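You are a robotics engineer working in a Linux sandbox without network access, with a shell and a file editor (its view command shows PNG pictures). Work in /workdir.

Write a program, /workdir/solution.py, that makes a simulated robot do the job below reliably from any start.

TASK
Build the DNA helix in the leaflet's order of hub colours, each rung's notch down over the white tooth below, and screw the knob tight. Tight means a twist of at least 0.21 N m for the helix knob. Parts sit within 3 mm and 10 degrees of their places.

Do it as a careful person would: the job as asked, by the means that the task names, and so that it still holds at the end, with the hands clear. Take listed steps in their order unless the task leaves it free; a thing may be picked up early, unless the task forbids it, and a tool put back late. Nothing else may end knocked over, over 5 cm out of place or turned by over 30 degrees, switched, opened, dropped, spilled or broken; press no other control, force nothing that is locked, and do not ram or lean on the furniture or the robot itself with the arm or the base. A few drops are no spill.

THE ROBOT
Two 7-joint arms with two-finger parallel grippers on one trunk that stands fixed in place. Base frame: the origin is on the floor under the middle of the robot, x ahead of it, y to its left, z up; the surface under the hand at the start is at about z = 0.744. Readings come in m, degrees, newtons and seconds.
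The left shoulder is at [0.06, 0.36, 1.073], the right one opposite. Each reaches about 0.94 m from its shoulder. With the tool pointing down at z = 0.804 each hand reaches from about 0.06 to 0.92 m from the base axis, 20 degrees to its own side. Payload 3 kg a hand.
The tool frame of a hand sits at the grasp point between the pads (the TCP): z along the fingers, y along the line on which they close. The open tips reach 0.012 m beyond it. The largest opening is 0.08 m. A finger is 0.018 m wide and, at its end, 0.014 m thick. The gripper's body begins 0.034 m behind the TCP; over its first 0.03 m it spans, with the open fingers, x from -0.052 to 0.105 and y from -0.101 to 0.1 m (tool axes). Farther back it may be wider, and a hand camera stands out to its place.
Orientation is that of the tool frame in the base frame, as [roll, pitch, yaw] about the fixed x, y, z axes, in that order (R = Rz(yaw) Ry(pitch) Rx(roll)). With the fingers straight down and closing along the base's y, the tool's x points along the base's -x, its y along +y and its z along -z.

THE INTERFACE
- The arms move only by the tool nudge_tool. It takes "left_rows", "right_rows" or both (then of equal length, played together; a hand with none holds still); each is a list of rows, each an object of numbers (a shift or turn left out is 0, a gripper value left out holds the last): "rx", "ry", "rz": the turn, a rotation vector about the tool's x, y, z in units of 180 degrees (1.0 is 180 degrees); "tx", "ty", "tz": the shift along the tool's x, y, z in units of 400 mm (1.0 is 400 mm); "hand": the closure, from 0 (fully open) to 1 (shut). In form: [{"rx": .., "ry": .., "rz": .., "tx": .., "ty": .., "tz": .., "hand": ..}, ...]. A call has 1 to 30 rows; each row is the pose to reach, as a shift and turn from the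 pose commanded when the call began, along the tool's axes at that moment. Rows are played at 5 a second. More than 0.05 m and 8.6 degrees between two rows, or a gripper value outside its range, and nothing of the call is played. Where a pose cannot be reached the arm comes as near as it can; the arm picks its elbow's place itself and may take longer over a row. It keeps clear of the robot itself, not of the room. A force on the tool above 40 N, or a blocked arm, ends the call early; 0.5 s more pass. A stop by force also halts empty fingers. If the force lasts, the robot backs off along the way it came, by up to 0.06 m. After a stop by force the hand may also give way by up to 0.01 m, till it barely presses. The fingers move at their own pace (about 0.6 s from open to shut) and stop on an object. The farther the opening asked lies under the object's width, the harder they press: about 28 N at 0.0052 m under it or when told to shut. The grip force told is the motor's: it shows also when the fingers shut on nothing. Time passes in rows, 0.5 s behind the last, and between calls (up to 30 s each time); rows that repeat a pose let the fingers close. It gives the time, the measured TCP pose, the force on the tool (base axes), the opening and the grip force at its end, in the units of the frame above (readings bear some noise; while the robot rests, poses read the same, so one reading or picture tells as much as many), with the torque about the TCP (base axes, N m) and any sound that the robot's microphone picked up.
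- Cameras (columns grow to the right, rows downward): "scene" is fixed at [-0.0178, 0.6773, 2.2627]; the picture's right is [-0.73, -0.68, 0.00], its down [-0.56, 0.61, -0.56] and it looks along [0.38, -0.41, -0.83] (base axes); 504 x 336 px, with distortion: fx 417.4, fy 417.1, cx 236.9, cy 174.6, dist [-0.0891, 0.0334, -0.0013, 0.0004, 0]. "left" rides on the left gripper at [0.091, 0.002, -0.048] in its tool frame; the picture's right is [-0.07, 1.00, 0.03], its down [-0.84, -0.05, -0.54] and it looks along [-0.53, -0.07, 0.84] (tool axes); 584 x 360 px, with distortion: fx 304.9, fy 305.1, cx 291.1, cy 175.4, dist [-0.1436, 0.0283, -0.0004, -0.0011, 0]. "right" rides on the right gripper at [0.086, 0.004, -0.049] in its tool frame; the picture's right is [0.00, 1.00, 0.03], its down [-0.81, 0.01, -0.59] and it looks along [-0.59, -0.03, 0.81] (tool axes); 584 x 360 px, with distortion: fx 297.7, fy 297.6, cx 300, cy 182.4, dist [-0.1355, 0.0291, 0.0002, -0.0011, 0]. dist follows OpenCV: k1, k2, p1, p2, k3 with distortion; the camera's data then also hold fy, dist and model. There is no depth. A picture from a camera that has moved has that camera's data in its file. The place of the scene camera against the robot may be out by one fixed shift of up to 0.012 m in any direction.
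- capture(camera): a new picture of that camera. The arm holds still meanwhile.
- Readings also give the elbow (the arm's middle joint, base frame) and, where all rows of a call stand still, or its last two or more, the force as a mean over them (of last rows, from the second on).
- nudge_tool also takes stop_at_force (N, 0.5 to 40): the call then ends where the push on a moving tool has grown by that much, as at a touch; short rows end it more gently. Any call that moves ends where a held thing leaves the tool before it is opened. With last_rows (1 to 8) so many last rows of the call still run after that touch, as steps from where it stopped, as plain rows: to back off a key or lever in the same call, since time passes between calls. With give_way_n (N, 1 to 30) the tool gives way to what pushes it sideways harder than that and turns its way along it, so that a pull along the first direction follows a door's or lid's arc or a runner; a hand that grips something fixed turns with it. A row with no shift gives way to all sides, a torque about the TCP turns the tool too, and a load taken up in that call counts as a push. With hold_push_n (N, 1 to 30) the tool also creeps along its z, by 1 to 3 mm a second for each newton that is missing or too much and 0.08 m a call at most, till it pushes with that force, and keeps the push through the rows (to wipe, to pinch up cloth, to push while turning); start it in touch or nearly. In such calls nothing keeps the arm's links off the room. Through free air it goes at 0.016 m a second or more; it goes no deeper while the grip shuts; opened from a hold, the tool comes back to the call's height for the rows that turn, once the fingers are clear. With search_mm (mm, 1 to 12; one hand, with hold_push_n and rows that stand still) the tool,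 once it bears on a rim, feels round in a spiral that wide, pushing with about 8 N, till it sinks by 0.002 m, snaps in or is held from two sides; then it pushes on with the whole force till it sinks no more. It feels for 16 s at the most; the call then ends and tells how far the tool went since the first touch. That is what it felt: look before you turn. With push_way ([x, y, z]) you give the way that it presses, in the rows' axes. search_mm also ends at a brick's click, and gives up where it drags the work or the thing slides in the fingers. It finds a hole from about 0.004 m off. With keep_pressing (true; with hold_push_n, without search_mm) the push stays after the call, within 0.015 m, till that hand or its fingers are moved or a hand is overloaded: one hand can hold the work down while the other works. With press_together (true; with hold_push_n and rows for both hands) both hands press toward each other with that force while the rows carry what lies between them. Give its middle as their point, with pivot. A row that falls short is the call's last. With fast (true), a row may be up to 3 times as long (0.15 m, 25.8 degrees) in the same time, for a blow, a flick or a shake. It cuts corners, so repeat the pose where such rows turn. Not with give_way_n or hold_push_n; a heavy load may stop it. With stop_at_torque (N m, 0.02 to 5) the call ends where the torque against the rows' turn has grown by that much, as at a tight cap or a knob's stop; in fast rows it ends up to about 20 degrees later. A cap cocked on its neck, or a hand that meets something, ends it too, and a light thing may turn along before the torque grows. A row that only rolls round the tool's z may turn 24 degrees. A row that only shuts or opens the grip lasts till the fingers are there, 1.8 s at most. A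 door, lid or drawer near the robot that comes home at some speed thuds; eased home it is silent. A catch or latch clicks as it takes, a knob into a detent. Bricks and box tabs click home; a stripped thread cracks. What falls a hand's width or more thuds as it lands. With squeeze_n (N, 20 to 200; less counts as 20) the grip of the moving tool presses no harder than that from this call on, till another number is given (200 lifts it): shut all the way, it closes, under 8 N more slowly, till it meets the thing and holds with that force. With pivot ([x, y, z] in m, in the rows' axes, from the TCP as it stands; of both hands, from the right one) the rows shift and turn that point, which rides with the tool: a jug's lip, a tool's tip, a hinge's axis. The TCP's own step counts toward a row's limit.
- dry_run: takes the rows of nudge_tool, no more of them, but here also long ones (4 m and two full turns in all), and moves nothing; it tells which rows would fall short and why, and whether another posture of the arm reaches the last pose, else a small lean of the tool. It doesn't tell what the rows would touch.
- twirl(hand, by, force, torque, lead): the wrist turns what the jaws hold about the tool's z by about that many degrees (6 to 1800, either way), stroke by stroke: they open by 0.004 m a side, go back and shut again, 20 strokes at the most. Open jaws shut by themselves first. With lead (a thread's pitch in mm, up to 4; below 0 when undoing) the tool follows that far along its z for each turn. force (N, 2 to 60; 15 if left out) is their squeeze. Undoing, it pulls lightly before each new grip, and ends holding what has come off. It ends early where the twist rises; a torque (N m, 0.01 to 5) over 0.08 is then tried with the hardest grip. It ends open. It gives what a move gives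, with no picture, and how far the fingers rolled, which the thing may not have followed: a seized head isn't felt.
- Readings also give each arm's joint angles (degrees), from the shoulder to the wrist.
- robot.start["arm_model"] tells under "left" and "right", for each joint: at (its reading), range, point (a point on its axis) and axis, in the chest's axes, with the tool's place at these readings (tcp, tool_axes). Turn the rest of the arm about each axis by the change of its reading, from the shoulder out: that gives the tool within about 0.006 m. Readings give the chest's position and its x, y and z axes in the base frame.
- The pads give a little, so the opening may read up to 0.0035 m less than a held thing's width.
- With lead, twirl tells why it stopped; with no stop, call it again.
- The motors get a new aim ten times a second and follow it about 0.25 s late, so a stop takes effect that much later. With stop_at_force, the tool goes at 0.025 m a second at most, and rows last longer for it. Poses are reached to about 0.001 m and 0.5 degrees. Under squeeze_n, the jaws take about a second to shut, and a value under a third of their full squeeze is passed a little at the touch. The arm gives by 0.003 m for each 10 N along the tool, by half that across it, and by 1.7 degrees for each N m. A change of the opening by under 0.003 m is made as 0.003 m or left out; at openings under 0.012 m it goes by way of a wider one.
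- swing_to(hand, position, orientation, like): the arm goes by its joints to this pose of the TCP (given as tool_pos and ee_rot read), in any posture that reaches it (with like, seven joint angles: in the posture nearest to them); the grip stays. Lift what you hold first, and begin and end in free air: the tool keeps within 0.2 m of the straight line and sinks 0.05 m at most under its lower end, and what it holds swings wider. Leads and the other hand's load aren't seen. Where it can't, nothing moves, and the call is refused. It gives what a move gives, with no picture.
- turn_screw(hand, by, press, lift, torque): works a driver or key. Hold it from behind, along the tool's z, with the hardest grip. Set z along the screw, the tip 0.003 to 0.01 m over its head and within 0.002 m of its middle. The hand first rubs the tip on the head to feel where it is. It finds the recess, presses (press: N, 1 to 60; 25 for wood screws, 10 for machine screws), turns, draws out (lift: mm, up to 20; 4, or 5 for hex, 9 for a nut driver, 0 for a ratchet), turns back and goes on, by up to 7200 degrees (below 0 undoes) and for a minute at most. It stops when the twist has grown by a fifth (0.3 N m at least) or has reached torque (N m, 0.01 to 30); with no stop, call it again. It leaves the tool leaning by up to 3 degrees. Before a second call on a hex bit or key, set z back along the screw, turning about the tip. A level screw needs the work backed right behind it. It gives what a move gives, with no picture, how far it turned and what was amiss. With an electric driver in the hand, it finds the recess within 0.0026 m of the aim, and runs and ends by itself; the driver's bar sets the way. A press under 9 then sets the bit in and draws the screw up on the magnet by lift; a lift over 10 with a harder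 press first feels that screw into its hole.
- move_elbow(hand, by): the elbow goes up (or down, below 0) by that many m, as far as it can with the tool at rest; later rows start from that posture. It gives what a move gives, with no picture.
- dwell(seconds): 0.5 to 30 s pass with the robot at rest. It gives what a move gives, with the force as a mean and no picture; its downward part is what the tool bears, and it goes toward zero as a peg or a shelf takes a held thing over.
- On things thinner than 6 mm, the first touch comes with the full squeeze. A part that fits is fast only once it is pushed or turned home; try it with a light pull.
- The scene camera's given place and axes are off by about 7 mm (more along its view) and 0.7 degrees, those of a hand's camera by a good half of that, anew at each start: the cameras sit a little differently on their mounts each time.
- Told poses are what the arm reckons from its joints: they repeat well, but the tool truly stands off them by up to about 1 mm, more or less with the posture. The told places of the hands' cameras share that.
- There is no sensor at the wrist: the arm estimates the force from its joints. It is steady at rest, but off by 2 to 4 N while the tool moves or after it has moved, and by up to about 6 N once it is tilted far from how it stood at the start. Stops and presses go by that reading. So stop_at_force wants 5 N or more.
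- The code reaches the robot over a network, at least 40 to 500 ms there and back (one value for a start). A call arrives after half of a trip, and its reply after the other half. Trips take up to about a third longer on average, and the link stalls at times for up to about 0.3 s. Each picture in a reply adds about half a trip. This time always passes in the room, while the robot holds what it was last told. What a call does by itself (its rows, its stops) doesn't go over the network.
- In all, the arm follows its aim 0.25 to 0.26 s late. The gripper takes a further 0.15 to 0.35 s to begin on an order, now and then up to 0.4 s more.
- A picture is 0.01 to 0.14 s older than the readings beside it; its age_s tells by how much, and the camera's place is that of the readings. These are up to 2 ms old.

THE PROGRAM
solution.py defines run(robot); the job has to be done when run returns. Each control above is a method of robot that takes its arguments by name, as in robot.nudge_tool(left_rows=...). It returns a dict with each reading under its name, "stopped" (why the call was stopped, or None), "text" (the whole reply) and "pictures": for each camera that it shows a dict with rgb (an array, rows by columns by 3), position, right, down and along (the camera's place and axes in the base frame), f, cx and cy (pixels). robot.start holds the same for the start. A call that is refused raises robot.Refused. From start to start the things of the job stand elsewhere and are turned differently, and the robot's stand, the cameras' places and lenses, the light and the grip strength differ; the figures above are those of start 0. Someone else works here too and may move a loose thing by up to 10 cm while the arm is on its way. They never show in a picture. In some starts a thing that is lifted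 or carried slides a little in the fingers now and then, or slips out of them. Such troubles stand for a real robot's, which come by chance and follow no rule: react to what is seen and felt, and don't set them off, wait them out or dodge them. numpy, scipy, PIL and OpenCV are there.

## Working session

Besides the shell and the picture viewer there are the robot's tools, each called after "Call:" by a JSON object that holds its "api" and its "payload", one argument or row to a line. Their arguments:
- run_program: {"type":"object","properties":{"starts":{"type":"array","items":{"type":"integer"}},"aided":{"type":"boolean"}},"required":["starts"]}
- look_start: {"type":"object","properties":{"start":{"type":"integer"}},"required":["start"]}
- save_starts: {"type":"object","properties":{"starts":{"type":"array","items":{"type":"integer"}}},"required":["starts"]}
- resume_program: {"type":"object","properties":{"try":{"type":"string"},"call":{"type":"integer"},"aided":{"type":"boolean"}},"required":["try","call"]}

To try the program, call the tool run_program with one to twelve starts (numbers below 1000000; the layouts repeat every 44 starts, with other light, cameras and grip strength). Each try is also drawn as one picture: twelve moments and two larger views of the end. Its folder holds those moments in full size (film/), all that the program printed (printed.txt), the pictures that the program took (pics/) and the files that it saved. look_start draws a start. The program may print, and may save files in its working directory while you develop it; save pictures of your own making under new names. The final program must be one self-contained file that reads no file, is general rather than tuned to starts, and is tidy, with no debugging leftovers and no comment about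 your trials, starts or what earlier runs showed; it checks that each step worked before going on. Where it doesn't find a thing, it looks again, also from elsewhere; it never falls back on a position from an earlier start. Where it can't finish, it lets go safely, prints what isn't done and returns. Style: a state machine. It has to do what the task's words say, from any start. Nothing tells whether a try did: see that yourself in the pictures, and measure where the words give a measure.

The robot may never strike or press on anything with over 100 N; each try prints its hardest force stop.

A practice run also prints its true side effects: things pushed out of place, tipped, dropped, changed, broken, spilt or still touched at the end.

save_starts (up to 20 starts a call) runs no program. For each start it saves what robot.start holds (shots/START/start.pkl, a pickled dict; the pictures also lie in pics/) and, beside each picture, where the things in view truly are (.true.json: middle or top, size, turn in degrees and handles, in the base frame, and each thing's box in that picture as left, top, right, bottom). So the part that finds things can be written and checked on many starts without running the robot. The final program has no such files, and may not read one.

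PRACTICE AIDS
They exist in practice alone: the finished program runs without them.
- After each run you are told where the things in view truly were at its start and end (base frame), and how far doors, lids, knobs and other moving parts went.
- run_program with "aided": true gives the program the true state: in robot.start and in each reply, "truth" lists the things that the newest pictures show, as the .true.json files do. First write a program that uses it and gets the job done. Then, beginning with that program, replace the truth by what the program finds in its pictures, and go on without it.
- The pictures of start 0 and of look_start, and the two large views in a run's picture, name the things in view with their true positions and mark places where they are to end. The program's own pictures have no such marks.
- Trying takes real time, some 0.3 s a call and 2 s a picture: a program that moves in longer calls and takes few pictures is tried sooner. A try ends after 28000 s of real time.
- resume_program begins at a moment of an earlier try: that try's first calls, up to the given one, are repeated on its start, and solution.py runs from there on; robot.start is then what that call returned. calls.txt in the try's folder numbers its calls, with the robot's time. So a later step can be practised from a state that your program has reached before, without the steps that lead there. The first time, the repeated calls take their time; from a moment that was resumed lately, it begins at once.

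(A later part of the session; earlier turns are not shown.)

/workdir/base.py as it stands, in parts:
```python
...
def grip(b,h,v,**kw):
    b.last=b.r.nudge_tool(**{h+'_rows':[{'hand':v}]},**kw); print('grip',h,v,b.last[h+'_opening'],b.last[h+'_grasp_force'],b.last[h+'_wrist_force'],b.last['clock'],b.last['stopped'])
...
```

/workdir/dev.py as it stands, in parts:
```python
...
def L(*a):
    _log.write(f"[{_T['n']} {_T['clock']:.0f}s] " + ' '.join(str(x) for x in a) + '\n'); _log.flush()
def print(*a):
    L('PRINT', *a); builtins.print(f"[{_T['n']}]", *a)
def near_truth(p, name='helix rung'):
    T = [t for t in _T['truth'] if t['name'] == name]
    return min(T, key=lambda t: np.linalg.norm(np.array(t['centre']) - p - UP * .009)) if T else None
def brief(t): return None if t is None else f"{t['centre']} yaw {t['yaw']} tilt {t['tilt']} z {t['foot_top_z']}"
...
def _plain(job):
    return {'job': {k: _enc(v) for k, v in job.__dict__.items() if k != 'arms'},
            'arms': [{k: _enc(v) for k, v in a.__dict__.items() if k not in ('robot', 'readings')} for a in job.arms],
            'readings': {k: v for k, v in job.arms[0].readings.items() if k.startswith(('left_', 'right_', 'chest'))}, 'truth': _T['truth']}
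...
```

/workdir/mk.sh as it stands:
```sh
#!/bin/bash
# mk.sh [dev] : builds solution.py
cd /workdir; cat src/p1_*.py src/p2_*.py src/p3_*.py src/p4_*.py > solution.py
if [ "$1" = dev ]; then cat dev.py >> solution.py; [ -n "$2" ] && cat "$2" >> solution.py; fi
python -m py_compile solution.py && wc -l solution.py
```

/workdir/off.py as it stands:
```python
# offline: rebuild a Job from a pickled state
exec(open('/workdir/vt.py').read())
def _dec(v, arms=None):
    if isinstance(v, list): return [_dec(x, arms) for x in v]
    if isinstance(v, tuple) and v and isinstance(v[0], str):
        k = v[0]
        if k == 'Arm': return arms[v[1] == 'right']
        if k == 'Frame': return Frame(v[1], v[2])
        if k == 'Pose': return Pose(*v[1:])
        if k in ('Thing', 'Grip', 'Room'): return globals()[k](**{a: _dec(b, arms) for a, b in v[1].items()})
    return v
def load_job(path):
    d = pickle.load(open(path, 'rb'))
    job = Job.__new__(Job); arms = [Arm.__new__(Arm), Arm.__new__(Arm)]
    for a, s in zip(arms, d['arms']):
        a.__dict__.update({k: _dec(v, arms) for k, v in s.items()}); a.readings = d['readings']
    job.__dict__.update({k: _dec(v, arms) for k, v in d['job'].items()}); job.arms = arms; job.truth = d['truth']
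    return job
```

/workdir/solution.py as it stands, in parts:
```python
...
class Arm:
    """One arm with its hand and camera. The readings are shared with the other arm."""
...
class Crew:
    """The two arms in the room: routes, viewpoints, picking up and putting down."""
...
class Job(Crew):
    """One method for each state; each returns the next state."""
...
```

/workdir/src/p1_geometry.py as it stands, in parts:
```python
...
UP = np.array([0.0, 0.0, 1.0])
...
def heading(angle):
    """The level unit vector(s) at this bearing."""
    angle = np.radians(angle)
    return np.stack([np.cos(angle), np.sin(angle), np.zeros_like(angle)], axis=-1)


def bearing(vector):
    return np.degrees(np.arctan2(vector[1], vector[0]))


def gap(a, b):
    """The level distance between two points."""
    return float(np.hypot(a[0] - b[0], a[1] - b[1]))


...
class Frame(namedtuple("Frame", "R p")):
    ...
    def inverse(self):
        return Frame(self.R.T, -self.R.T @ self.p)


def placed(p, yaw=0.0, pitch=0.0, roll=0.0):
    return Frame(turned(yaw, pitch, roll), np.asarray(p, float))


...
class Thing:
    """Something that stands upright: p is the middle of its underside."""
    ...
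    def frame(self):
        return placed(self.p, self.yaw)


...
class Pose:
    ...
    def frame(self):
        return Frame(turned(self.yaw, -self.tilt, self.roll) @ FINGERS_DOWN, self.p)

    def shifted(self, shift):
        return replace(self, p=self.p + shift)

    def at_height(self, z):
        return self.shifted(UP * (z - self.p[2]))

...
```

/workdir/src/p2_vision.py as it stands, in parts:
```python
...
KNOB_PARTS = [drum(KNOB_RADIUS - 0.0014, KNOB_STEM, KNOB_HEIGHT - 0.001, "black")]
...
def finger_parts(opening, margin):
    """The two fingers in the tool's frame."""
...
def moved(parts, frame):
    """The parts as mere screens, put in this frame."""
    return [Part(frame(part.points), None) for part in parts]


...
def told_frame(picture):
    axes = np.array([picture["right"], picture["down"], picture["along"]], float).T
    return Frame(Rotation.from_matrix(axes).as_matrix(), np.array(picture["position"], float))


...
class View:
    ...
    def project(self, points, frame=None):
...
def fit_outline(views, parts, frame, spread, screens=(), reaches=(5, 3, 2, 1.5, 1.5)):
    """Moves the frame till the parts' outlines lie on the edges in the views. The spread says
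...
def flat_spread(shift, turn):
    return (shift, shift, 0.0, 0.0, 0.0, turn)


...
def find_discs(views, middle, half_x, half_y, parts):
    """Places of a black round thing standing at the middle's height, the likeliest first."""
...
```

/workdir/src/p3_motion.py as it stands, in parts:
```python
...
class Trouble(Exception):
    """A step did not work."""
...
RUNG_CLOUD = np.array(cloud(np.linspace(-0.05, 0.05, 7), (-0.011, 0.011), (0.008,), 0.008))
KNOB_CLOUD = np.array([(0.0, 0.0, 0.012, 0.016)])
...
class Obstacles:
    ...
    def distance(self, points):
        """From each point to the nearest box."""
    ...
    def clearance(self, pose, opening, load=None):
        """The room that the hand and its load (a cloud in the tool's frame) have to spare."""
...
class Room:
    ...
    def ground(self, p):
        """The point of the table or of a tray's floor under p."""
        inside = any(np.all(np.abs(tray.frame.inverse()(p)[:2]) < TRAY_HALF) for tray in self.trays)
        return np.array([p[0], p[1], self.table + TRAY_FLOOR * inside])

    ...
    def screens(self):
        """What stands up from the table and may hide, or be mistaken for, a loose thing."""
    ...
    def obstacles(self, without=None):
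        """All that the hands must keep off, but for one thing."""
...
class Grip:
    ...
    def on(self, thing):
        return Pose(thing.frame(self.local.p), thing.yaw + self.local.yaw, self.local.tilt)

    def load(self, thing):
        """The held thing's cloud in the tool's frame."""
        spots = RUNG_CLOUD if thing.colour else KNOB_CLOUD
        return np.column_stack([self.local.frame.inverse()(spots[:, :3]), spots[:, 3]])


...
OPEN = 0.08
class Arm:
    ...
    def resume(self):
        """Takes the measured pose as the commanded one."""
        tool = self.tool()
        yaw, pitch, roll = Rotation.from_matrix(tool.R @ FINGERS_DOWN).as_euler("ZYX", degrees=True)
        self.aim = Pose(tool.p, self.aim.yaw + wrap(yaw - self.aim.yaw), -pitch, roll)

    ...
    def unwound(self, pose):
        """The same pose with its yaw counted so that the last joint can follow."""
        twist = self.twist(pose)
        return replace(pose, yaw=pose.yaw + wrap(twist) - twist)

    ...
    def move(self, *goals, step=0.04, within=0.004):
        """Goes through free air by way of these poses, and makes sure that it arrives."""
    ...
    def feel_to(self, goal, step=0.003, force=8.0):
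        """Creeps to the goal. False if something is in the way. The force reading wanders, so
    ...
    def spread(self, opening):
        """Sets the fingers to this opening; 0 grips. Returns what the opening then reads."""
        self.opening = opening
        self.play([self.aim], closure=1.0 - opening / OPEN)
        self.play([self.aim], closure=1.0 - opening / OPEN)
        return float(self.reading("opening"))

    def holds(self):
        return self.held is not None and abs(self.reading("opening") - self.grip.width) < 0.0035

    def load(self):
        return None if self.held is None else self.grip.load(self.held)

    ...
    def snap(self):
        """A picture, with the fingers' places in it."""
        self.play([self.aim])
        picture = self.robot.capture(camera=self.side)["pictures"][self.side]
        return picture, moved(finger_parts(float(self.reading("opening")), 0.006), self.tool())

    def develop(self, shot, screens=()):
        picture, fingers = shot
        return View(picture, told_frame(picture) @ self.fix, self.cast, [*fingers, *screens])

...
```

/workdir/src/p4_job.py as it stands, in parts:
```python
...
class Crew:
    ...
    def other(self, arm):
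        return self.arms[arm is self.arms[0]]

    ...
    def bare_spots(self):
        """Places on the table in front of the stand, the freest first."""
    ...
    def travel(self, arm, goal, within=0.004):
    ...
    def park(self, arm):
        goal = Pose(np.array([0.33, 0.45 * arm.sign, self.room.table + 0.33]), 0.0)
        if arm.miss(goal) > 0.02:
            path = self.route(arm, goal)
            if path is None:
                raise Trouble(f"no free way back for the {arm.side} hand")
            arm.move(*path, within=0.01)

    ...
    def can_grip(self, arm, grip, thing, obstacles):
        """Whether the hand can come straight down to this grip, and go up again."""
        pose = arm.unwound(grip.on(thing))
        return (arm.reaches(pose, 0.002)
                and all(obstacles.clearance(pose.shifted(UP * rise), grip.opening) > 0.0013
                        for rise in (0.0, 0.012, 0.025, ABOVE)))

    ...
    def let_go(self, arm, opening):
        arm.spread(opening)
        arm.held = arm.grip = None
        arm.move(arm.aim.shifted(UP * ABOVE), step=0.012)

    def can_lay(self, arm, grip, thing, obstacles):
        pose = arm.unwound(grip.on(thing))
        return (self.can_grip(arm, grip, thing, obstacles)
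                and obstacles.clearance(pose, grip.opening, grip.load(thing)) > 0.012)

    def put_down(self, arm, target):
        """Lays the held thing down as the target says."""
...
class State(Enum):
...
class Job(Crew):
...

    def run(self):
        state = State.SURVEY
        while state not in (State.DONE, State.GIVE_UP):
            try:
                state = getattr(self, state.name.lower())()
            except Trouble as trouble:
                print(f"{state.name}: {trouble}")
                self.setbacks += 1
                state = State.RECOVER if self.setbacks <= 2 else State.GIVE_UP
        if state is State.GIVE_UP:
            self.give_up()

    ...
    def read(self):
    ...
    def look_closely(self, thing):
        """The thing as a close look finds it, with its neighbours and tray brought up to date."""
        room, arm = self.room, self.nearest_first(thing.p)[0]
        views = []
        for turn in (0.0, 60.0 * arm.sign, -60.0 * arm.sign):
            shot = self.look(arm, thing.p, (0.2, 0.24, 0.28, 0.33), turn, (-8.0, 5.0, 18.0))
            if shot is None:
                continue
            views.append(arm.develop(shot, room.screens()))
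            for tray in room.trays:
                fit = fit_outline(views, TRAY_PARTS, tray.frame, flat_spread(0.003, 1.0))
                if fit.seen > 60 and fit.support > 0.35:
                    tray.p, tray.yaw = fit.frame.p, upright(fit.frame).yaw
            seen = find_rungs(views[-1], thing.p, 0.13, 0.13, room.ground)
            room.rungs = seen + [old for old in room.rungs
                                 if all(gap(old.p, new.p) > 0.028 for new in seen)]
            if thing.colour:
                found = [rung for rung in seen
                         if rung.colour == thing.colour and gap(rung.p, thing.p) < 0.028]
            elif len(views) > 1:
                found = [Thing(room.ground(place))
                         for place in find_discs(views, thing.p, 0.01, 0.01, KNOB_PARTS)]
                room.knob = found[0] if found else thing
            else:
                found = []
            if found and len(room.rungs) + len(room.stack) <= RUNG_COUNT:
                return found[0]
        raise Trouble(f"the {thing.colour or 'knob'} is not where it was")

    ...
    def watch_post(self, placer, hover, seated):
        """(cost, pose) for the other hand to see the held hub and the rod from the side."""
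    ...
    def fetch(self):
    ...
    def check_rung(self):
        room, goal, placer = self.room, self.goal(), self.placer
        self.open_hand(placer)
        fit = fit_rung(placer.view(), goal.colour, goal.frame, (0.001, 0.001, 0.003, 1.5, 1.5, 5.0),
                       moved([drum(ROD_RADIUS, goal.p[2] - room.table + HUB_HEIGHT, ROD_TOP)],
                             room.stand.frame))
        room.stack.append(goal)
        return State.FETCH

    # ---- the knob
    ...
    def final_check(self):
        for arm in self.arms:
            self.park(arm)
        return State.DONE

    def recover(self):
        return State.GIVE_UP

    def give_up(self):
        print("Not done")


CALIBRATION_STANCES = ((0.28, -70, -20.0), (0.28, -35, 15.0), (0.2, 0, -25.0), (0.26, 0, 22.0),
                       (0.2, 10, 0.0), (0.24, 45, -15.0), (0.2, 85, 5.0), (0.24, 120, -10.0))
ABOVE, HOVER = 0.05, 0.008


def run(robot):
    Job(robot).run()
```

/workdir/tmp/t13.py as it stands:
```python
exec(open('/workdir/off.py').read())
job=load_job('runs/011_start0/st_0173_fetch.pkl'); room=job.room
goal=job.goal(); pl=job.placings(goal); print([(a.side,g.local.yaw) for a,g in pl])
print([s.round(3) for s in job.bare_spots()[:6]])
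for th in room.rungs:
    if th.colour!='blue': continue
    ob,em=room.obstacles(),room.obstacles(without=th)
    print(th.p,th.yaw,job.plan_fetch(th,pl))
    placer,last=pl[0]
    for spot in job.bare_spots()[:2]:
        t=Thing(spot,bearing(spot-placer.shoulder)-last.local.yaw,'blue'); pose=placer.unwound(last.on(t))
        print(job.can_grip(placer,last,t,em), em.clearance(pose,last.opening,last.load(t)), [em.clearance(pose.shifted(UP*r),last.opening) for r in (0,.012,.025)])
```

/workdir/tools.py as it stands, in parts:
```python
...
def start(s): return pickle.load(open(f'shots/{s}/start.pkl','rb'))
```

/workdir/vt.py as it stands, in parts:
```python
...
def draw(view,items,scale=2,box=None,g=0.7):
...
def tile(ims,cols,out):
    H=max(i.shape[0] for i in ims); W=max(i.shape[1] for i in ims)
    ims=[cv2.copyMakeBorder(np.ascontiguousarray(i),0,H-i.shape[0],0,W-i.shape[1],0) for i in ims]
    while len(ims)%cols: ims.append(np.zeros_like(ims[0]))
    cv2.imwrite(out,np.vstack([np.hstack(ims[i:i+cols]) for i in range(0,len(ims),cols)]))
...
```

```bash
cd /workdir && python - <<'EOF'
import re
p='src/p4_job.py'; s=open(p).read()
s=s.replace('''        pose = arm.unwound(grip.on(thing))
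        return (self.can_grip(arm, grip, thing, obstacles)
                and obstacles.clearance(pose, grip.opening, grip.load(thing)) > 0.012)
''','''        outline = thing.frame((RUNG_CLOUD if thing.colour else KNOB_CLOUD)[:, :3])
        return obstacles.distance(outline).min() > 0.028 and self.can_grip(arm, grip, thing, obstacles)
''')
open(p,'w').write(s)
EOF
python tmp/t13.py; ./mk.sh dev
```

```text
[('right', 180.0)]
[array([ 0.55 , -0.005,  0.744]), array([ 0.548, -0.055,  0.744]), array([ 0.52 , -0.004,  0.744]), array([ 0.518, -0.054,  0.744]), array([ 0.49 , -0.003,  0.744]), array([ 0.488, -0.053,  0.744])]
[0.7798 0.1495 0.7478] 83.60742947030735 (0.0, <__main__.Arm object at 0x7f4ad775f8c0>, Grip(local=Pose(p=array([-0.0312,  0.    ,  0.0133]), yaw=180.0, tilt=0.0, roll=0.0), opening=0.028, width=0.0114, cost=0.0), Thing(p=array([ 0.5499, -0.0048,  0.7438]), yaw=np.float64(-144.0530322705878), colour='blue'))
True 0.00450696513089666 [np.float64(0.00450696513089666), np.float64(0.01650696513089667), np.float64(0.02500000000000001)]
True 0.00450696513089666 [np.float64(0.00450696513089666), np.float64(0.01650696513089667), np.float64(0.02500000000000001)]
[ 0.7973 -0.2132  0.7478] -71.76729760275614 (0.0, <__main__.Arm object at 0x7f4ad701cb90>, Grip(local=Pose(p=array([-0.0312,  0.    ,  0.0133]), yaw=0.0, tilt=0.0, roll=0.0), opening=0.028, width=0.0114, cost=0.0), Thing(p=array([ 0.5499, -0.0048,  0.7438]), yaw=np.float64(-169.0530322705878), colour='blue'))
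True 0.00450696513089666 [np.float64(0.00450696513089666), np.float64(0.01650696513089667), np.float64(0.02500000000000001)]
True 0.00450696513089666 [np.float64(0.00450696513089666), np.float64(0.01650696513089667), np.float64(0.02500000000000001)]
1702 solution.py
```

Call:
{"api": "run_program", "payload": {
  "starts": [0],
  "aided": true
}}

```text
start 0: the program ran to its end; ended at 257 s after 181 calls; force stops 0; side effects: none; picture: runs/012_start0/film.png
truly, at the start (base frame, m): helix stand middle [0.72, -0.011, 0.839], turned 179.0 degrees; helix rung middle [0.759, 0.31, 0.757], turned -127.0 degrees; helix rung middle [0.78, 0.148, 0.757], turned 84.0 degrees; helix rung middle [0.723, -0.219, 0.757], turned 80.0 degrees; helix rung middle [0.668, -0.359, 0.757], turned -102.0 degrees; helix rung middle [0.764, -0.374, 0.757], turned 166.0 degrees; helix rung middle [0.646, -0.232, 0.757], turned -88.0 degrees; helix rung middle [0.716, 0.156, 0.757], turned 96.0 degrees; helix rung middle [0.797, -0.214, 0.757], turned -73.0 degrees; helix rung middle [0.679, 0.334, 0.757], turned 64.0 degrees; helix rung middle [0.65, 0.173, 0.757], turned -78.0 degrees; helix knob middle [0.855, -0.217, 0.754], turned 174.0 degrees; left rung tray middle [0.735, 0.228, 0.752], turned -105.0 degrees; right rung tray middle [0.73, -0.286, 0.752], turned -83.0 degrees
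truly, at the end (base frame, m): helix stand middle [0.72, -0.011, 0.839], turned 179.0 degrees; helix rung middle [0.759, 0.31, 0.757], turned -127.0 degrees; helix rung middle [0.782, 0.209, 0.757], turned 85.0 degrees; helix rung middle [0.723, -0.219, 0.757], turned 80.0 degrees; helix rung middle [0.668, -0.359, 0.757], turned -102.0 degrees; helix rung middle [0.764, -0.374, 0.757], turned 166.0 degrees; helix rung middle [0.646, -0.232, 0.757], turned -88.0 degrees; helix rung middle [0.716, 0.156, 0.757], turned 96.0 degrees; helix rung middle [0.797, -0.214, 0.757], turned -73.0 degrees; helix rung middle [0.719, -0.011, 0.779], turned -179.0 degrees; helix rung middle [0.65, 0.173, 0.757], turned -78.0 degrees; helix knob middle [0.855, -0.217, 0.754], turned 174.0 degrees; left rung tray middle [0.735, 0.228, 0.752], turned -105.0 degrees; helix leaflet middle [0.996, -0.044, 0.876], turned -92.0 degrees; right rung tray middle [0.73, -0.286, 0.752], turned -83.0 degrees
[101] The leaflet's order: red, blue, green, yellow, yellow, red, green, blue, red, yellow
[181] FETCH: the blue did not come into the hand
[181] Not done
calls 181 clock 257.1
```

```bash
cd /workdir && python - <<'EOF'
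p='src/p4_job.py'; s=open(p).read()
a=s.index("    def recover(self):")
b=s.index("CALIBRATION_STANCES = (")
s=s[:a]+'''    def recover(self):
        for arm in self.arms:
            arm.resume()
            if arm.held and not arm.holds():
                arm.spread(arm.grip.opening)
                arm.held = arm.grip = None
            self.rise(arm)
        for arm in self.arms:
            if arm.held:
                self.park(self.other(arm))
                self.put_down(arm, self.resting_place(arm))
        return State.SURVEY

    def rise(self, arm):
        """Takes the hand straight up till it is clear of everything."""
        obstacles = self.room.obstacles()
        for rise in np.arange(0.0, 0.3, 0.01):
            pose = arm.aim.shifted(UP * rise)
            if obstacles.clearance(pose, arm.opening, arm.load()) > 0.012:
                break
        if rise:
            arm.feel_to(pose, step=0.005, force=15.0)

    def resting_place(self, arm):
        obstacles = self.room.obstacles()
        for spot, turn in product(self.bare_spots(), (0, -30, 30, -60, 60)):
            target = Thing(spot, bearing(spot - arm.shoulder) + turn - arm.grip.local.yaw,
                           arm.held.colour)
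            if self.can_lay(arm, arm.grip, target, obstacles):
                return target
        raise Trouble("there is no free place on the table")

    def give_up(self):
        print("Not done")


'''+s[b:]
s=s.replace("self.setbacks <= 2 else","self.setbacks <= 3 else")
s=s.replace('''        room.stack.append(goal)
        return State.FETCH''','''        room.stack.append(goal)
        self.setbacks = 0
        return State.FETCH''')
open(p,'w').write(s)
EOF
./mk.sh dev
```

```text
1732 solution.py
```

Call:
{"api": "run_program", "payload": {
  "starts": [0],
  "aided": true
}}

```text
start 0: the program ran to its end; ended at 1086 s after 743 calls; force stops 0; side effects: none; picture: runs/013_start0/film.png
truly, at the start (base frame, m): helix stand middle [0.72, -0.011, 0.839], turned 179.0 degrees; helix rung middle [0.759, 0.31, 0.757], turned -127.0 degrees; helix rung middle [0.78, 0.148, 0.757], turned 84.0 degrees; helix rung middle [0.723, -0.219, 0.757], turned 80.0 degrees; helix rung middle [0.668, -0.359, 0.757], turned -102.0 degrees; helix rung middle [0.764, -0.374, 0.757], turned 166.0 degrees; helix rung middle [0.646, -0.232, 0.757], turned -88.0 degrees; helix rung middle [0.716, 0.156, 0.757], turned 96.0 degrees; helix rung middle [0.797, -0.214, 0.757], turned -73.0 degrees; helix rung middle [0.679, 0.334, 0.757], turned 64.0 degrees; helix rung middle [0.65, 0.173, 0.757], turned -78.0 degrees; helix knob middle [0.855, -0.217, 0.754], turned 174.0 degrees; left rung tray middle [0.735, 0.228, 0.752], turned -105.0 degrees; right rung tray middle [0.73, -0.286, 0.752], turned -83.0 degrees
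truly, at the end (base frame, m): helix stand middle [0.72, -0.011, 0.839], turned 179.0 degrees; helix rung middle [0.72, -0.011, 0.898], turned 107.0 degrees; helix rung middle [0.719, -0.011, 0.794], turned -145.0 degrees; helix rung middle [0.72, -0.011, 0.869], turned 35.0 degrees; helix rung middle [0.72, -0.011, 0.839], turned -37.0 degrees; helix rung middle [0.719, -0.011, 0.913], turned 143.0 degrees; helix rung middle [0.72, -0.01, 0.854], turned -1.0 degrees; helix rung middle [0.719, -0.011, 0.809], turned -109.0 degrees; helix rung middle [0.719, -0.011, 0.883], turned 71.0 degrees; helix rung middle [0.72, -0.011, 0.779], turned 180.0 degrees; helix rung middle [0.719, -0.01, 0.824], turned -72.0 degrees; helix knob middle [0.855, -0.217, 0.754], turned 174.0 degrees; right rung tray middle [0.73, -0.286, 0.752], turned -83.0 degrees; helix leaflet middle [0.996, -0.044, 0.876], turned -92.0 degrees; left rung tray middle [0.734, 0.229, 0.752], turned -105.0 degrees
[101] The leaflet's order: red, blue, green, yellow, yellow, red, green, blue, red, yellow
[680] FETCH: the knob is not where it was
[701] FETCH: the knob is not where it was
[722] FETCH: the knob is not where it was
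[743] FETCH: the knob is not where it was
[743] Not done
calls 743 clock 1085.5
```

View /workdir/runs/013_start0/film.png

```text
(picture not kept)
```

```bash
cd /workdir && grep -E 'STATE|PRINT|miss|check_rung|STOP|stock|END|pick ' runs/013_start0/log.txt | cut -c1-190 | awk 'NR>12' | grep -v 'STATE' | tail -90; ls runs/013_start0/pics | tail -50 | grep png | tr '\n' ' '; grep -c capture runs/013_start0/log.txt
```

```text
[94 130s] stock True 10 rungs 2 trays; stand [ 0.7189 -0.008   0.7438] knob [ 0.8548 -0.2161  0.7438] true [0.855, -0.217, 0.754] yaw 174.0 tilt 0 z [0.744, 0.765]
[101 144s] PRINT The leaflet's order: red, blue, green, yellow, yellow, red, green, blue, red, yellow
[113 156s] stock True 10 rungs 2 trays; stand [ 0.7189 -0.008   0.7438] knob [ 0.8547 -0.216   0.7438] true [0.855, -0.217, 0.754] yaw 174.0 tilt 0 z [0.744, 0.765]
[146 207s] pick True left w 0.0114 tilt 27.0 op 0.026 cost 0.0 true [0.679, 0.333, 0.807] yaw 61.0 tilt 0 z [0.797, 0.816]
[153 219s] miss [0.34 0.71 0.  ]
[158 223s] miss [-0.26 -0.29  0.  ]
[169 244s] fit check_rung red d [ 4.8 -0.7  2.1] [-0.4 -0.4  0.4] sup 0.91 65 | at [ 0.7149 -0.0094  0.7719] 179.7 true [0.72, -0.011, 0.779] yaw 180.0 tilt 0 z [0.77, 0.789]
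[185 267s] pick True left w 0.0114 tilt 0.0 op 0.028 cost 0.0 true [0.779, 0.148, 0.807] yaw 84.0 tilt 0 z [0.797, 0.816]
[205 300s] pick True right w 0.0114 tilt 27.0 op 0.026 cost 0.0 true [0.55, -0.006, 0.803] yaw -143.0 tilt 0 z [0.794, 0.813]
[214 313s] miss [0.27 1.16 0.  ]
[219 316s] miss [0.23 0.54 0.  ]
[229 336s] fit check_rung blue d [-4.9  0.2 -2.6] [-0.3  1.1 -0.1] sup 0.92 90 | at [ 0.7237 -0.0075  0.7822] -144.8 true [0.72, -0.011, 0.794] yaw -145.0 tilt 0 z [0.785, 0.804]
[247 361s] pick True left w 0.0114 tilt 0.0 op 0.028 cost 0.0 true [0.715, 0.156, 0.806] yaw 96.0 tilt 0 z [0.797, 0.816]
[267 394s] pick True right w 0.0114 tilt 27.0 op 0.026 cost 0.0 true [0.551, -0.005, 0.803] yaw -142.0 tilt 0 z [0.794, 0.813]
[275 405s] miss [0.49 1.43 0.  ]
[280 409s] miss [-0.11 -0.45  0.  ]
[290 428s] fit check_rung green d [-4.8  0.  -2.4] [-0.3  0.9 -0.7] sup 0.85 84 | at [ 0.7212 -0.0056  0.7974] -109.4 true [0.719, -0.011, 0.809] yaw -109.0 tilt 0 z [0.8, 0.819]
[306 451s] pick True left w 0.0114 tilt 0.0 op 0.028 cost 0.0 true [0.65, 0.173, 0.807] yaw -77.0 tilt 0 z [0.797, 0.817]
[327 489s] pick True left w 0.0114 tilt 27.0 op 0.026 cost 0.0 true [0.55, -0.007, 0.803] yaw -38.0 tilt 0 z [0.793, 0.812]
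[334 498s] miss [ 1.44 -1.39  0.  ]
[339 502s] miss [-0.32  0.27  0.  ]
[349 522s] fit check_rung yellow d [-4.8 -0.9  0.6] [-0.4 -0.1  0.4] sup 0.81 79 | at [ 0.7174 -0.0058  0.8154] -72.3 true [0.719, -0.01, 0.824] yaw -72.0 tilt 0 z [0.815, 0.834]
[366 546s] pick True right w 0.0114 tilt 0.0 op 0.028 cost 0.0 true [0.667, -0.359, 0.807] yaw -102.0 tilt 0 z [0.798, 0.817]
[388 584s] pick True left w 0.0114 tilt 27.0 op 0.026 cost 0.0 true [0.55, -0.005, 0.803] yaw -36.0 tilt 0 z [0.793, 0.813]
[395 594s] miss [ 0.26 -0.15  0.  ]
[405 612s] fit check_rung yellow d [-0.  -0.1 -1.2] [-0.5 -0.2  1.7] sup 0.78 76 | at [ 0.7195 -0.0102  0.8286] -35.0 true [0.72, -0.011, 0.839] yaw -36.0 tilt 0 z [0.83, 0.849]
[421 640s] pick True left w 0.0114 tilt 27.0 op 0.026 cost 0.0 true [0.646, -0.232, 0.806] yaw -88.0 tilt 0 z [0.797, 0.816]
[428 651s] miss [0.99 0.01 0.  ]
[433 655s] miss [0.37 0.03 0.  ]
[443 672s] fit check_rung red d [ 4.8  0.  -2.3] [-0.1 -0.3 -0.3] sup 0.93 72 | at [ 0.7245 -0.0102  0.8425] -1.0 true [0.72, -0.01, 0.854] yaw -1.0 tilt 0 z [0.844, 0.863]
[457 694s] pick True right w 0.0114 tilt 0.0 op 0.028 cost 0.0 true [0.723, -0.219, 0.807] yaw 80.0 tilt 0 z [0.798, 0.817]
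[479 724s] pick True right w 0.0114 tilt 27.0 op 0.026 cost 0.0 true [0.55, -0.005, 0.803] yaw 36.0 tilt 0 z [0.793, 0.813]
[488 736s] miss [0.46 1.48 0.  ]
[493 740s] miss [0.36 0.63 0.  ]
[498 744s] miss [-0.88 -0.1   0.  ]
[503 748s] miss [0.55 0.05 0.  ]
[513 764s] fit check_rung green d [ 4.8 -0.2 -2.7] [ 0.2 -1.  -0.3] sup 0.91 81 | at [ 0.7237 -0.0075  0.8571] 35.0 true [0.72, -0.011, 0.869] yaw 35.0 tilt 0 z [0.859, 0.878]
[529 787s] pick True right w 0.0114 tilt 0.0 op 0.028 cost 0.0 true [0.797, -0.214, 0.807] yaw -73.0 tilt 0 z [0.797, 0.816]
[550 818s] pick True right w 0.0114 tilt 27.0 op 0.026 cost 0.0 true [0.549, -0.006, 0.803] yaw 38.0 tilt 0 z [0.793, 0.813]
[557 827s] miss [-0.05  0.92  0.  ]
[562 831s] miss [0.66 1.09 0.  ]
[567 835s] miss [-0.46  0.36  0.  ]
[577 852s] fit check_rung blue d [-0.1 -0.1 -0.8] [ 0.  -0.6 -0.7] sup 0.91 80 | at [ 0.7197 -0.0103  0.874 ] 70.6 true [0.719, -0.011, 0.884] yaw 71.0 tilt 0 z [0.874, 0.893]
[591 874s] pick True left w 0.0114 tilt 27.0 op 0.026 cost 0.0 true [0.758, 0.31, 0.807] yaw -127.0 tilt 0 z [0.798, 0.817]
[598 886s] miss [0.16 1.27 0.  ]
[603 890s] miss [0.23 0.12 0.  ]
[613 905s] fit check_rung red d [-4.9 -0.4 -1.8] [0.2 0.8 0.1] sup 0.96 70 | at [ 0.7214 -0.0148  0.888 ] 107.4 true [0.72, -0.011, 0.899] yaw 107.0 tilt 0 z [0.889, 0.908]
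[627 929s] pick True right w 0.0114 tilt 0.0 op 0.028 cost 0.0 true [0.764, -0.374, 0.808] yaw 165.0 tilt 0 z [0.798, 0.817]
[649 969s] pick True left w 0.0114 tilt 27.0 op 0.026 cost 0.0 true [0.55, -0.005, 0.802] yaw 143.0 tilt 0 z [0.793, 0.812]
[656 978s] miss [ 2.26 -0.15  0.  ]
[661 982s] miss [0.12 0.34 0.  ]
[671 997s] fit check_rung yellow d [4.9 0.2 1.4] [-0.2 -0.2  0.5] sup 0.91 74 | at [ 0.7156 -0.0073  0.9062] 143.8 true [0.719, -0.011, 0.913] yaw 143.0 tilt 0 z [0.904, 0.923]
[680 1009s] PRINT FETCH: the knob is not where it was
[692 1020s] stock True 0 rungs 2 trays; stand [ 0.7196 -0.0101  0.7438] knob [ 0.8547 -0.2163  0.7438] true [0.855, -0.217, 0.754] yaw 174.0 tilt 0 z [0.744, 0.765]
[701 1035s] PRINT FETCH: the knob is not where it was
[713 1046s] stock True 0 rungs 2 trays; stand [ 0.7196 -0.0101  0.7438] knob [ 0.8547 -0.2159  0.7438] true [0.855, -0.217, 0.754] yaw 174.0 tilt 0 z [0.744, 0.765]
[722 1060s] PRINT FETCH: the knob is not where it was
[734 1071s] stock True 0 rungs 2 trays; stand [ 0.7196 -0.0101  0.7438] knob [ 0.8547 -0.2162  0.7438] true [0.855, -0.217, 0.754] yaw 174.0 tilt 0 z [0.744, 0.765]
[743 1086s] PRINT FETCH: the knob is not where it was
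[743 1086s] PRINT Not done
[743 1086s] END cpu 44
726_left.png 729_right.png 732_right.png 735_right.png 739_left.png 742_left.png 745_right.png 748_right.png 751_right.png 754_right.png 757_right.png 760_left.png 763_left.png 766_right.png 769_right.png 772_right.png 775_right.png 778_right.png 781_left.png 784_left.png 788_right.png 791_right.png 794_right.png 797_right.png 800_right.png 148
```

```bash
cd /workdir && cat mont.py && tail -22 runs/013_start0/log.txt | cut -c1-170; cd runs/013_start0/pics && python /workdir/mont.py /workdir/tmp/m.png 3 0.8 1 769_right.png 775_right.png 784_left.png 794_right.png 797_right.png 800_right.png
```

```text
import sys,cv2,numpy as np
# mont.py out cols scale rot files...
out,cols,s,rot=sys.argv[1],int(sys.argv[2]),float(sys.argv[3]),int(sys.argv[4])
ims=[]
for f in sys.argv[5:]:
    im=cv2.imread(f)
    if rot: im=im[::-1,::-1]
    im=cv2.resize(im,None,fx=s,fy=s,interpolation=cv2.INTER_CUBIC if s>1 else cv2.INTER_AREA)
    cv2.putText(im,f.split('/')[-1][:-4],(4,14),0,0.5,(255,0,255),1)
    ims.append(im)
H=max(i.shape[0] for i in ims); W=max(i.shape[1] for i in ims)
ims=[cv2.copyMakeBorder(i,0,H-i.shape[0],0,W-i.shape[1],0) for i in ims]
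while len(ims)%cols: ims.append(np.zeros_like(ims[0]))
cv2.imwrite(out,np.vstack([np.hstack(ims[i:i+cols]) for i in range(0,len(ims),cols)]))
[728 1065s]   capture left
[729 1068s]     nudge r 11 {} [0.5588, -0.2979, 1.118] [-179.8, -17.9, 180.0] F [-2.3, -1.6, -0.5] T [0.15, -0.21, 0.04] op 0.08 
[730 1069s]     nudge r 1 {} [0.5589, -0.2977, 1.118] [-179.8, -18.0, -180.0] F [-2.4, -1.7, -0.4] T [0.15, -0.23, 0.04] op 0.08 
[731 1069s]   capture right
[732 1070s]     nudge r 4 {} [0.6391, -0.2987, 1.1184] [-179.6, -3.1, 179.9] F [-2.5, -0.4, 0.1] T [0.0, -0.52, 0.23] op 0.08 
[733 1071s]     nudge r 1 {} [0.6392, -0.2984, 1.1185] [-179.6, -3.1, 179.8] F [-2.5, -0.7, 0.1] T [0.03, -0.52, 0.22] op 0.08 
[734 1071s]   capture right
[734 1071s] stock True 0 rungs 2 trays; stand [ 0.7196 -0.0101  0.7438] knob [ 0.8547 -0.2162  0.7438] true [0.855, -0.217, 0.754] yaw 174.0 tilt 0 z [0.744, 0.765]
[734 1071s] STATE fetch level 10
[735 1076s]     nudge r 10 {} [0.8208, -0.2207, 0.8605] [-179.7, 5.2, -169.9] F [-1.8, -2.3, -1.5] T [0.3, -0.38, 0.16] op 0.08 
[736 1077s]     nudge r 1 {} [0.8208, -0.2207, 0.8605] [-179.7, 5.2, -169.9] F [-1.7, -2.1, -1.3] T [0.29, -0.37, 0.16] op 0.08 
[737 1077s]   capture right
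[738 1080s]     nudge r 9 {} [0.8342, -0.1904, 0.8598] [-179.9, 5.5, 130.2] F [-1.2, -1.9, -1.3] T [0.24, -0.29, -0.01] op 0.08 
[739 1080s]     nudge r 1 {} [0.8342, -0.1902, 0.86] [-179.9, 5.5, 130.3] F [-1.2, -1.9, -1.2] T [0.23, -0.29, -0.02] op 0.08 
[740 1080s]   capture right
[741 1085s]     nudge r 17 {} [0.8418, -0.2474, 0.8605] [-179.5, 4.9, -109.9] F [-2.1, 0.1, 0.4] T [-0.01, -0.34, 0.1] op 0.08 
[742 1086s]     nudge r 1 {} [0.8419, -0.2472, 0.8606] [-179.5, 4.9, -110.0] F [-2.1, 0.1, 0.3] T [-0.01, -0.34, 0.11] op 0.08 
[743 1086s]   capture right
[743 1086s] PRINT FETCH: the knob is not where it was
[743 1086s] STATE give_up level 10
[743 1086s] PRINT Not done
[743 1086s] END cpu 44
```

View /workdir/tmp/m.png

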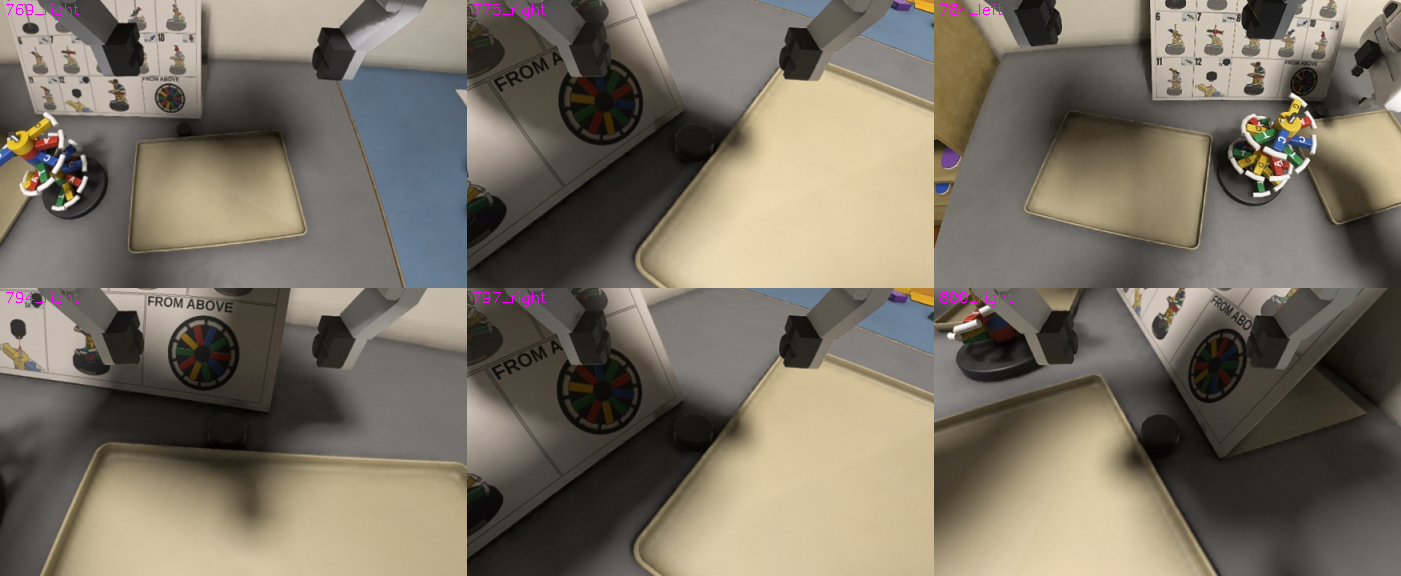

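```bash
cd /workdir && cat runs/013_start0/pics/800_right.json | head -c 700; echo; cat >> off.py <<'EOF'
from PIL import Image
def load_shot(job, path, opening=0.08):
    pic = json.load(open(path[:-4] + '.json')); pic['rgb'] = np.array(Image.open(path).convert('RGB'))
    arm = job.arms['right' in os.path.basename(path)]
    tool = told_frame(pic) @ arm.mount.inverse()
    return arm, (pic, moved(finger_parts(opening, 0.006), tool))
def load_view(job, path, screens=(), opening=0.08):
    arm, shot = load_shot(job, path, opening); return arm.develop(shot, screens)
EOF
cat > tmp/t14.py <<'EOF'
exec(open('/workdir/off.py').read())
job=load_job('runs/013_start0/st_0734_fetch.pkl'); room=job.room
views=[load_view(job,f'runs/013_start0/pics/{n}_right.png',room.screens()) for n in (794,797,800)]
p=room.knob.p
print(find_discs(views,p,.01,.01,KNOB_PARTS))
for vs in ([views[0]],[views[1]],[views[2]],views):
    f=fit_outline(vs,KNOB_PARTS,placed(p),flat_spread(.005,0)); print(f.frame.p,f.support,f.seen)
ims=[]
for v in views:
    u=v.project(p+UP*.012); ims.append(draw(v,[(placed(p),KNOB_PARTS,[])],5,(u[0]-45,u[1]-45,u[0]+45,u[1]+45),0.4))
tile(ims,3,'tmp/m.png')
EOF
python tmp/t14.py
```

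```text
{"position": [0.807, -0.3307, 0.9016], "right": [-0.9364, 0.3488, -0.0377], "down": [0.2407, 0.7171, 0.6541], "along": [0.2551, 0.6034, -0.7554], "f": 297.7, "cx": 300.0, "cy": 182.4, "fy": 297.6, "dist": [-0.1355, 0.0291, 0.0002, -0.0011, 0], "model": "radial", "age_s": 0.079}
[]
[ 0.8561 -0.2172  0.7438] 0.5416666666666666 72
[ 0.8546 -0.2171  0.7438] 0.7123287671232876 73
[ 0.8555 -0.2164  0.7438] 0.821917808219178 73
[ 0.8549 -0.2171  0.7438] 0.589041095890411 219
```

View /workdir/tmp/m.png

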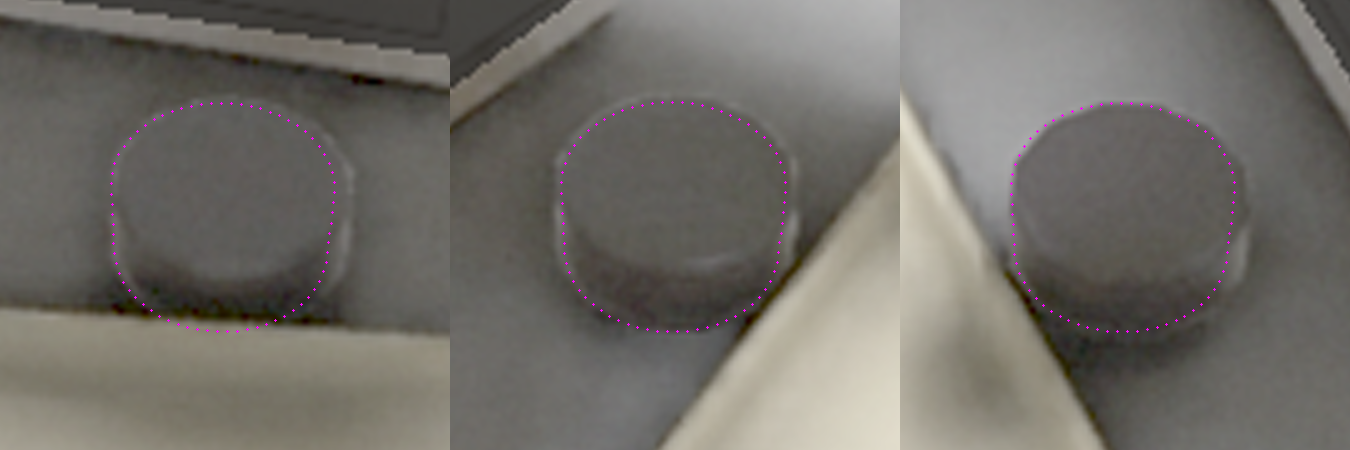

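```bash
cd /workdir && cat >> tmp/t14.py <<'EOF'
rng=np.random.default_rng(0); S=[]
for i in range(150):
    q=p+np.append(rng.uniform(-.1,.1,2),0)
    if gap(q,p)<.035: continue
    f=fit_outline(views,KNOB_PARTS,placed(q),flat_spread(.005,0))
    if f.seen>100: S.append(f.support)
print(len(S),np.sort(S)[-10:])
for d in (0.003,0.005,0.007):
    E=[]
    for a in range(0,360,45):
        f=fit_outline(views,KNOB_PARTS,placed(np.array([.855,-.217,p[2]])+heading(a)*d),flat_spread(.005,0),reaches=(8,5,3,2,1.5)); E.append((round(gap(f.frame.p,(.855,-.217))*1000,1),round(f.support,2)))
    print(d,[(float(a),float(b)) for a,b in E])
EOF
python tmp/t14.py | tail -4
```

```text
100 [0.1018 0.105  0.1053 0.1059 0.112  0.1132 0.1726 0.2037 0.2547 0.2596]
0.003 [(0.1, 0.6), (0.1, 0.59), (0.1, 0.59), (0.1, 0.6), (0.2, 0.58), (0.2, 0.59), (0.2, 0.6), (0.1, 0.6)]
0.005 [(0.1, 0.6), (0.1, 0.61), (0.1, 0.59), (0.2, 0.58), (0.2, 0.57), (0.2, 0.57), (0.2, 0.6), (0.2, 0.61)]
0.007 [(0.2, 0.61), (0.1, 0.61), (0.1, 0.6), (0.3, 0.57), (0.2, 0.57), (0.3, 0.58), (4.2, 0.23), (0.2, 0.59)]
```

```bash
cd /workdir && cat > res.py <<'EOF'
# res.py RUN CALL STATE [extra.py]: builds a dev solution.py that goes on from a pickled state
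import sys,subprocess,glob
run,call,state=sys.argv[1],int(sys.argv[2]),sys.argv[3]
f=glob.glob(f'/workdir/runs/{run}*/st_{call:04d}_{state}.pkl')[0]
blob=open(f,'rb').read()
src=open('/workdir/off.py').read(); dec=src[src.index('def _dec'):src.index('def load_job')]
code=dec+f'''
_BLOB={blob!r}
def _resumed(robot):
    d = pickle.loads(_BLOB); _T['n'] = {call}; _T['truth'] = d['truth']
    arms = [Arm.__new__(Arm), Arm.__new__(Arm)]; readings = dict(d['readings']); readings.update({{k: v for k, v in robot.start.items() if k.startswith(('left_', 'right_', 'chest'))}})
    for a, s in zip(arms, d['arms']):
        a.__dict__.update({{k: _dec(v, arms) for k, v in s.items()}}); a.readings = readings; a.robot = robot
    real = Crew.__init__; Crew.__init__ = lambda s, r: None
    job = Job(robot); Crew.__init__ = real
    job.__dict__.update({{k: _dec(v, arms) for k, v in d['job'].items()}}); job.arms = arms
    return job
def _go(job): job.run(State['{state.upper()}'])
def _run(robot): _go(_resumed(robot))
'''
if len(sys.argv)>4: code+=open(sys.argv[4]).read()
open('/workdir/tmp/extra.py','w').write(code)
subprocess.run(['/workdir/mk.sh','dev','/workdir/tmp/extra.py'])
print(f.split('/')[3],call)
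EOF
sed -i "s/for k, v in job.__dict__.items() if k != 'arms'}/for k, v in job.__dict__.items() if k != 'arms'}/" dev.py; sed -n '672,682p' runs/013_start0/calls.txt | cut -c1-150; grep -n '^\[67[0-3] ' runs/013_start0/log.txt | cut -c1-120; ls runs/013_start0/*.pkl | tr '\n' ' ' | sed 's#runs/013_start0/##g'; grep ' rod ' runs/013_start0/log.txt | tail -12
```

```text
672 999.6 s nudge_tool
673 1000.4 s nudge_tool
674 1000.5 s capture
675 1003.0 s nudge_tool
676 1003.7 s nudge_tool
677 1003.8 s capture
678 1007.9 s nudge_tool
679 1008.7 s nudge_tool
680 1008.8 s capture
681 1011.3 s nudge_tool
682 1012.1 s nudge_tool
892:[670 997s]     nudge l 1 {} [0.6625, 0.0313, 0.9873] [179.9, 26.9, 143.4] F [-0.8, 0.3, -1.0] T [-0.03, -0.12, -0.06
893:[671 997s]   capture left
894:[671 997s] fit check_rung yellow d [4.9 0.2 1.4] [-0.2 -0.2  0.5] sup 0.91 74 | at [ 0.7156 -0.0073  0.9062] 143.8 t
895:[671 997s] STATE fetch level 10
896:[672 1000s]     nudge r 9 {} [0.8221, -0.2206, 0.8612] [179.9, 4.8, -169.7] F [-3.4, -1.3, 0.7] T [0.12, -0.53, 0.04
897:[673 1000s]     nudge r 1 {} [0.8221, -0.2203, 0.8615] [179.9, 4.9, -169.7] F [-3.5, -1.1, 0.4] T [0.12, -0.56, 0.04
st_0002_survey.pkl st_0014_calibrate.pkl st_0082_survey.pkl st_0094_read.pkl st_0101_survey.pkl st_0113_measure_stand.pkl st_0132_fetch.pkl st_0146_align.pkl st_0158_thread.pkl st_0165_check_rung.pkl st_0169_fetch.pkl st_0191_fetch.pkl st_0205_align.pkl st_0219_thread.pkl st_0225_check_rung.pkl st_0229_fetch.pkl st_0253_fetch.pkl st_0267_align.pkl st_0280_thread.pkl st_0286_check_rung.pkl st_0290_fetch.pkl st_0312_fetch.pkl st_0327_align.pkl st_0339_thread.pkl st_0345_check_rung.pkl st_0349_fetch.pkl st_0372_fetch.pkl st_0388_align.pkl st_0395_thread.pkl st_0401_check_rung.pkl st_0405_fetch.pkl st_0421_align.pkl st_0433_thread.pkl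 st_0439_check_rung.pkl st_0443_fetch.pkl st_0463_fetch.pkl st_0479_align.pkl st_0503_thread.pkl st_0509_check_rung.pkl st_0513_fetch.pkl st_0535_fetch.pkl st_0550_align.pkl st_0567_thread.pkl st_0573_check_rung.pkl st_0577_fetch.pkl st_0591_align.pkl st_0603_thread.pkl st_0609_check_rung.pkl st_0613_fetch.pkl st_0633_fetch.pkl st_0649_align.pkl st_0661_thread.pkl st_0667_check_rung.pkl st_0671_fetch.pkl st_0680_recover.pkl st_0680_survey.pkl st_0692_fetch.pkl st_0701_recover.pkl st_0701_survey.pkl st_0713_fetch.pkl st_0722_recover.pkl st_0722_survey.pkl st_0734_fetch.pkl st_0743_give_up.pkl [560 830s] rod [ 0.3888  0.9213 -0.    ] -1.4
[562 831s] rod [-0.9409  0.3388  0.    ] 0.0
[565 834s] rod [ 0.3891  0.9212 -0.    ] -1.2
[567 835s] rod [-0.9409  0.3386  0.    ] -0.4
[596 885s] rod [-0.2738  0.9618  0.    ] -0.2
[598 886s] rod [ 0.9611  0.2763 -0.    ] -0.2
[601 888s] rod [-0.2739  0.9618  0.    ] -0.4
[603 890s] rod [ 0.9601  0.2797 -0.    ] -0.4
[654 977s] rod [-0.7872  0.6167  0.    ] 0.4
[656 978s] rod [ 0.611   0.7916 -0.    ] -0.6
[659 981s] rod [-0.7873  0.6165  0.    ] 0.4
[661 982s] rod [ 0.6047  0.7965 -0.    ] -0.8
```

```bash
cd /workdir && python - <<'EOF'
p='src/p4_job.py'; s=open(p).read()
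s=s.replace('''            elif len(views) > 1:
                found = [Thing(room.ground(place))
                         for place in find_discs(views, thing.p, 0.01, 0.01, KNOB_PARTS)]
                room.knob = found[0] if found else thing
            else:
                found = []
''','''            else:
                fit = fit_outline(views, KNOB_PARTS, thing.frame, flat_spread(0.005, 0.0),
                                  reaches=(8, 5, 3, 2, 1.5))
                found = [Thing(fit.frame.p)] if len(views) > 1 and fit.support > 0.36 else []
                room.knob = found[0] if found else thing
''')
s=s.replace('''    def run(self):
        state = State.SURVEY
''','''    def run(self, state=State.SURVEY):
''')
open(p,'w').write(s)
EOF
cat > tmp/x1.py <<'EOF'
def _go(job):
    st=State.FETCH
    while st is State.FETCH: st=job.fetch()
    placer,goal=job.placer,job.goal(); watcher=job.other(placer)
    hover=job.hover(placer,placer.grip,goal)
    _,post=job.watch_post(placer,hover,hover.at_height(placer.grip.on(goal).p[2]))
    job.travel(placer,hover.shifted(UP*.02)); placer.move(hover,step=.01,within=.001)
    job.travel(watcher,post)
    watcher.snap(); placer.snap(); L('hover',brief(near_truth(goal.p,'helix knob')))
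    pickle.dump(_plain(job), open(f"st_{_T['n']:04d}_align.pkl", 'wb'))
    placer.feel_to(placer.aim.at_height(placer.grip.on(goal).p[2]), step=0.001, force=6.0)
    watcher.snap(); L('down',brief(near_truth(goal.p,'helix knob')))
    placer.spread(0.04); watcher.snap(); L('open',brief(near_truth(goal.p,'helix knob')))
    pickle.dump(_plain(job), open(f"st_{_T['n']:04d}_tighten.pkl", 'wb'))
    for _ in range(6):
        placer.call("twirl", hand=placer.side, by=720, lead=1.25, force=15, torque=0.3)
        placer.resume(); watcher.snap()
        L('twirl',brief(near_truth(goal.p,'helix knob')),brief(near_truth(goal.p,'helix stand')))
        if placer.readings["fingers rolled"] < 600: break
    L([t for t in _T['truth'] if 'knob' in t['name']])
    job.let_go(placer,OPEN); job.final_check()
EOF
python res.py 013 671 fetch tmp/x1.py
```

```text
1773 solution.py
013_start0 671
```

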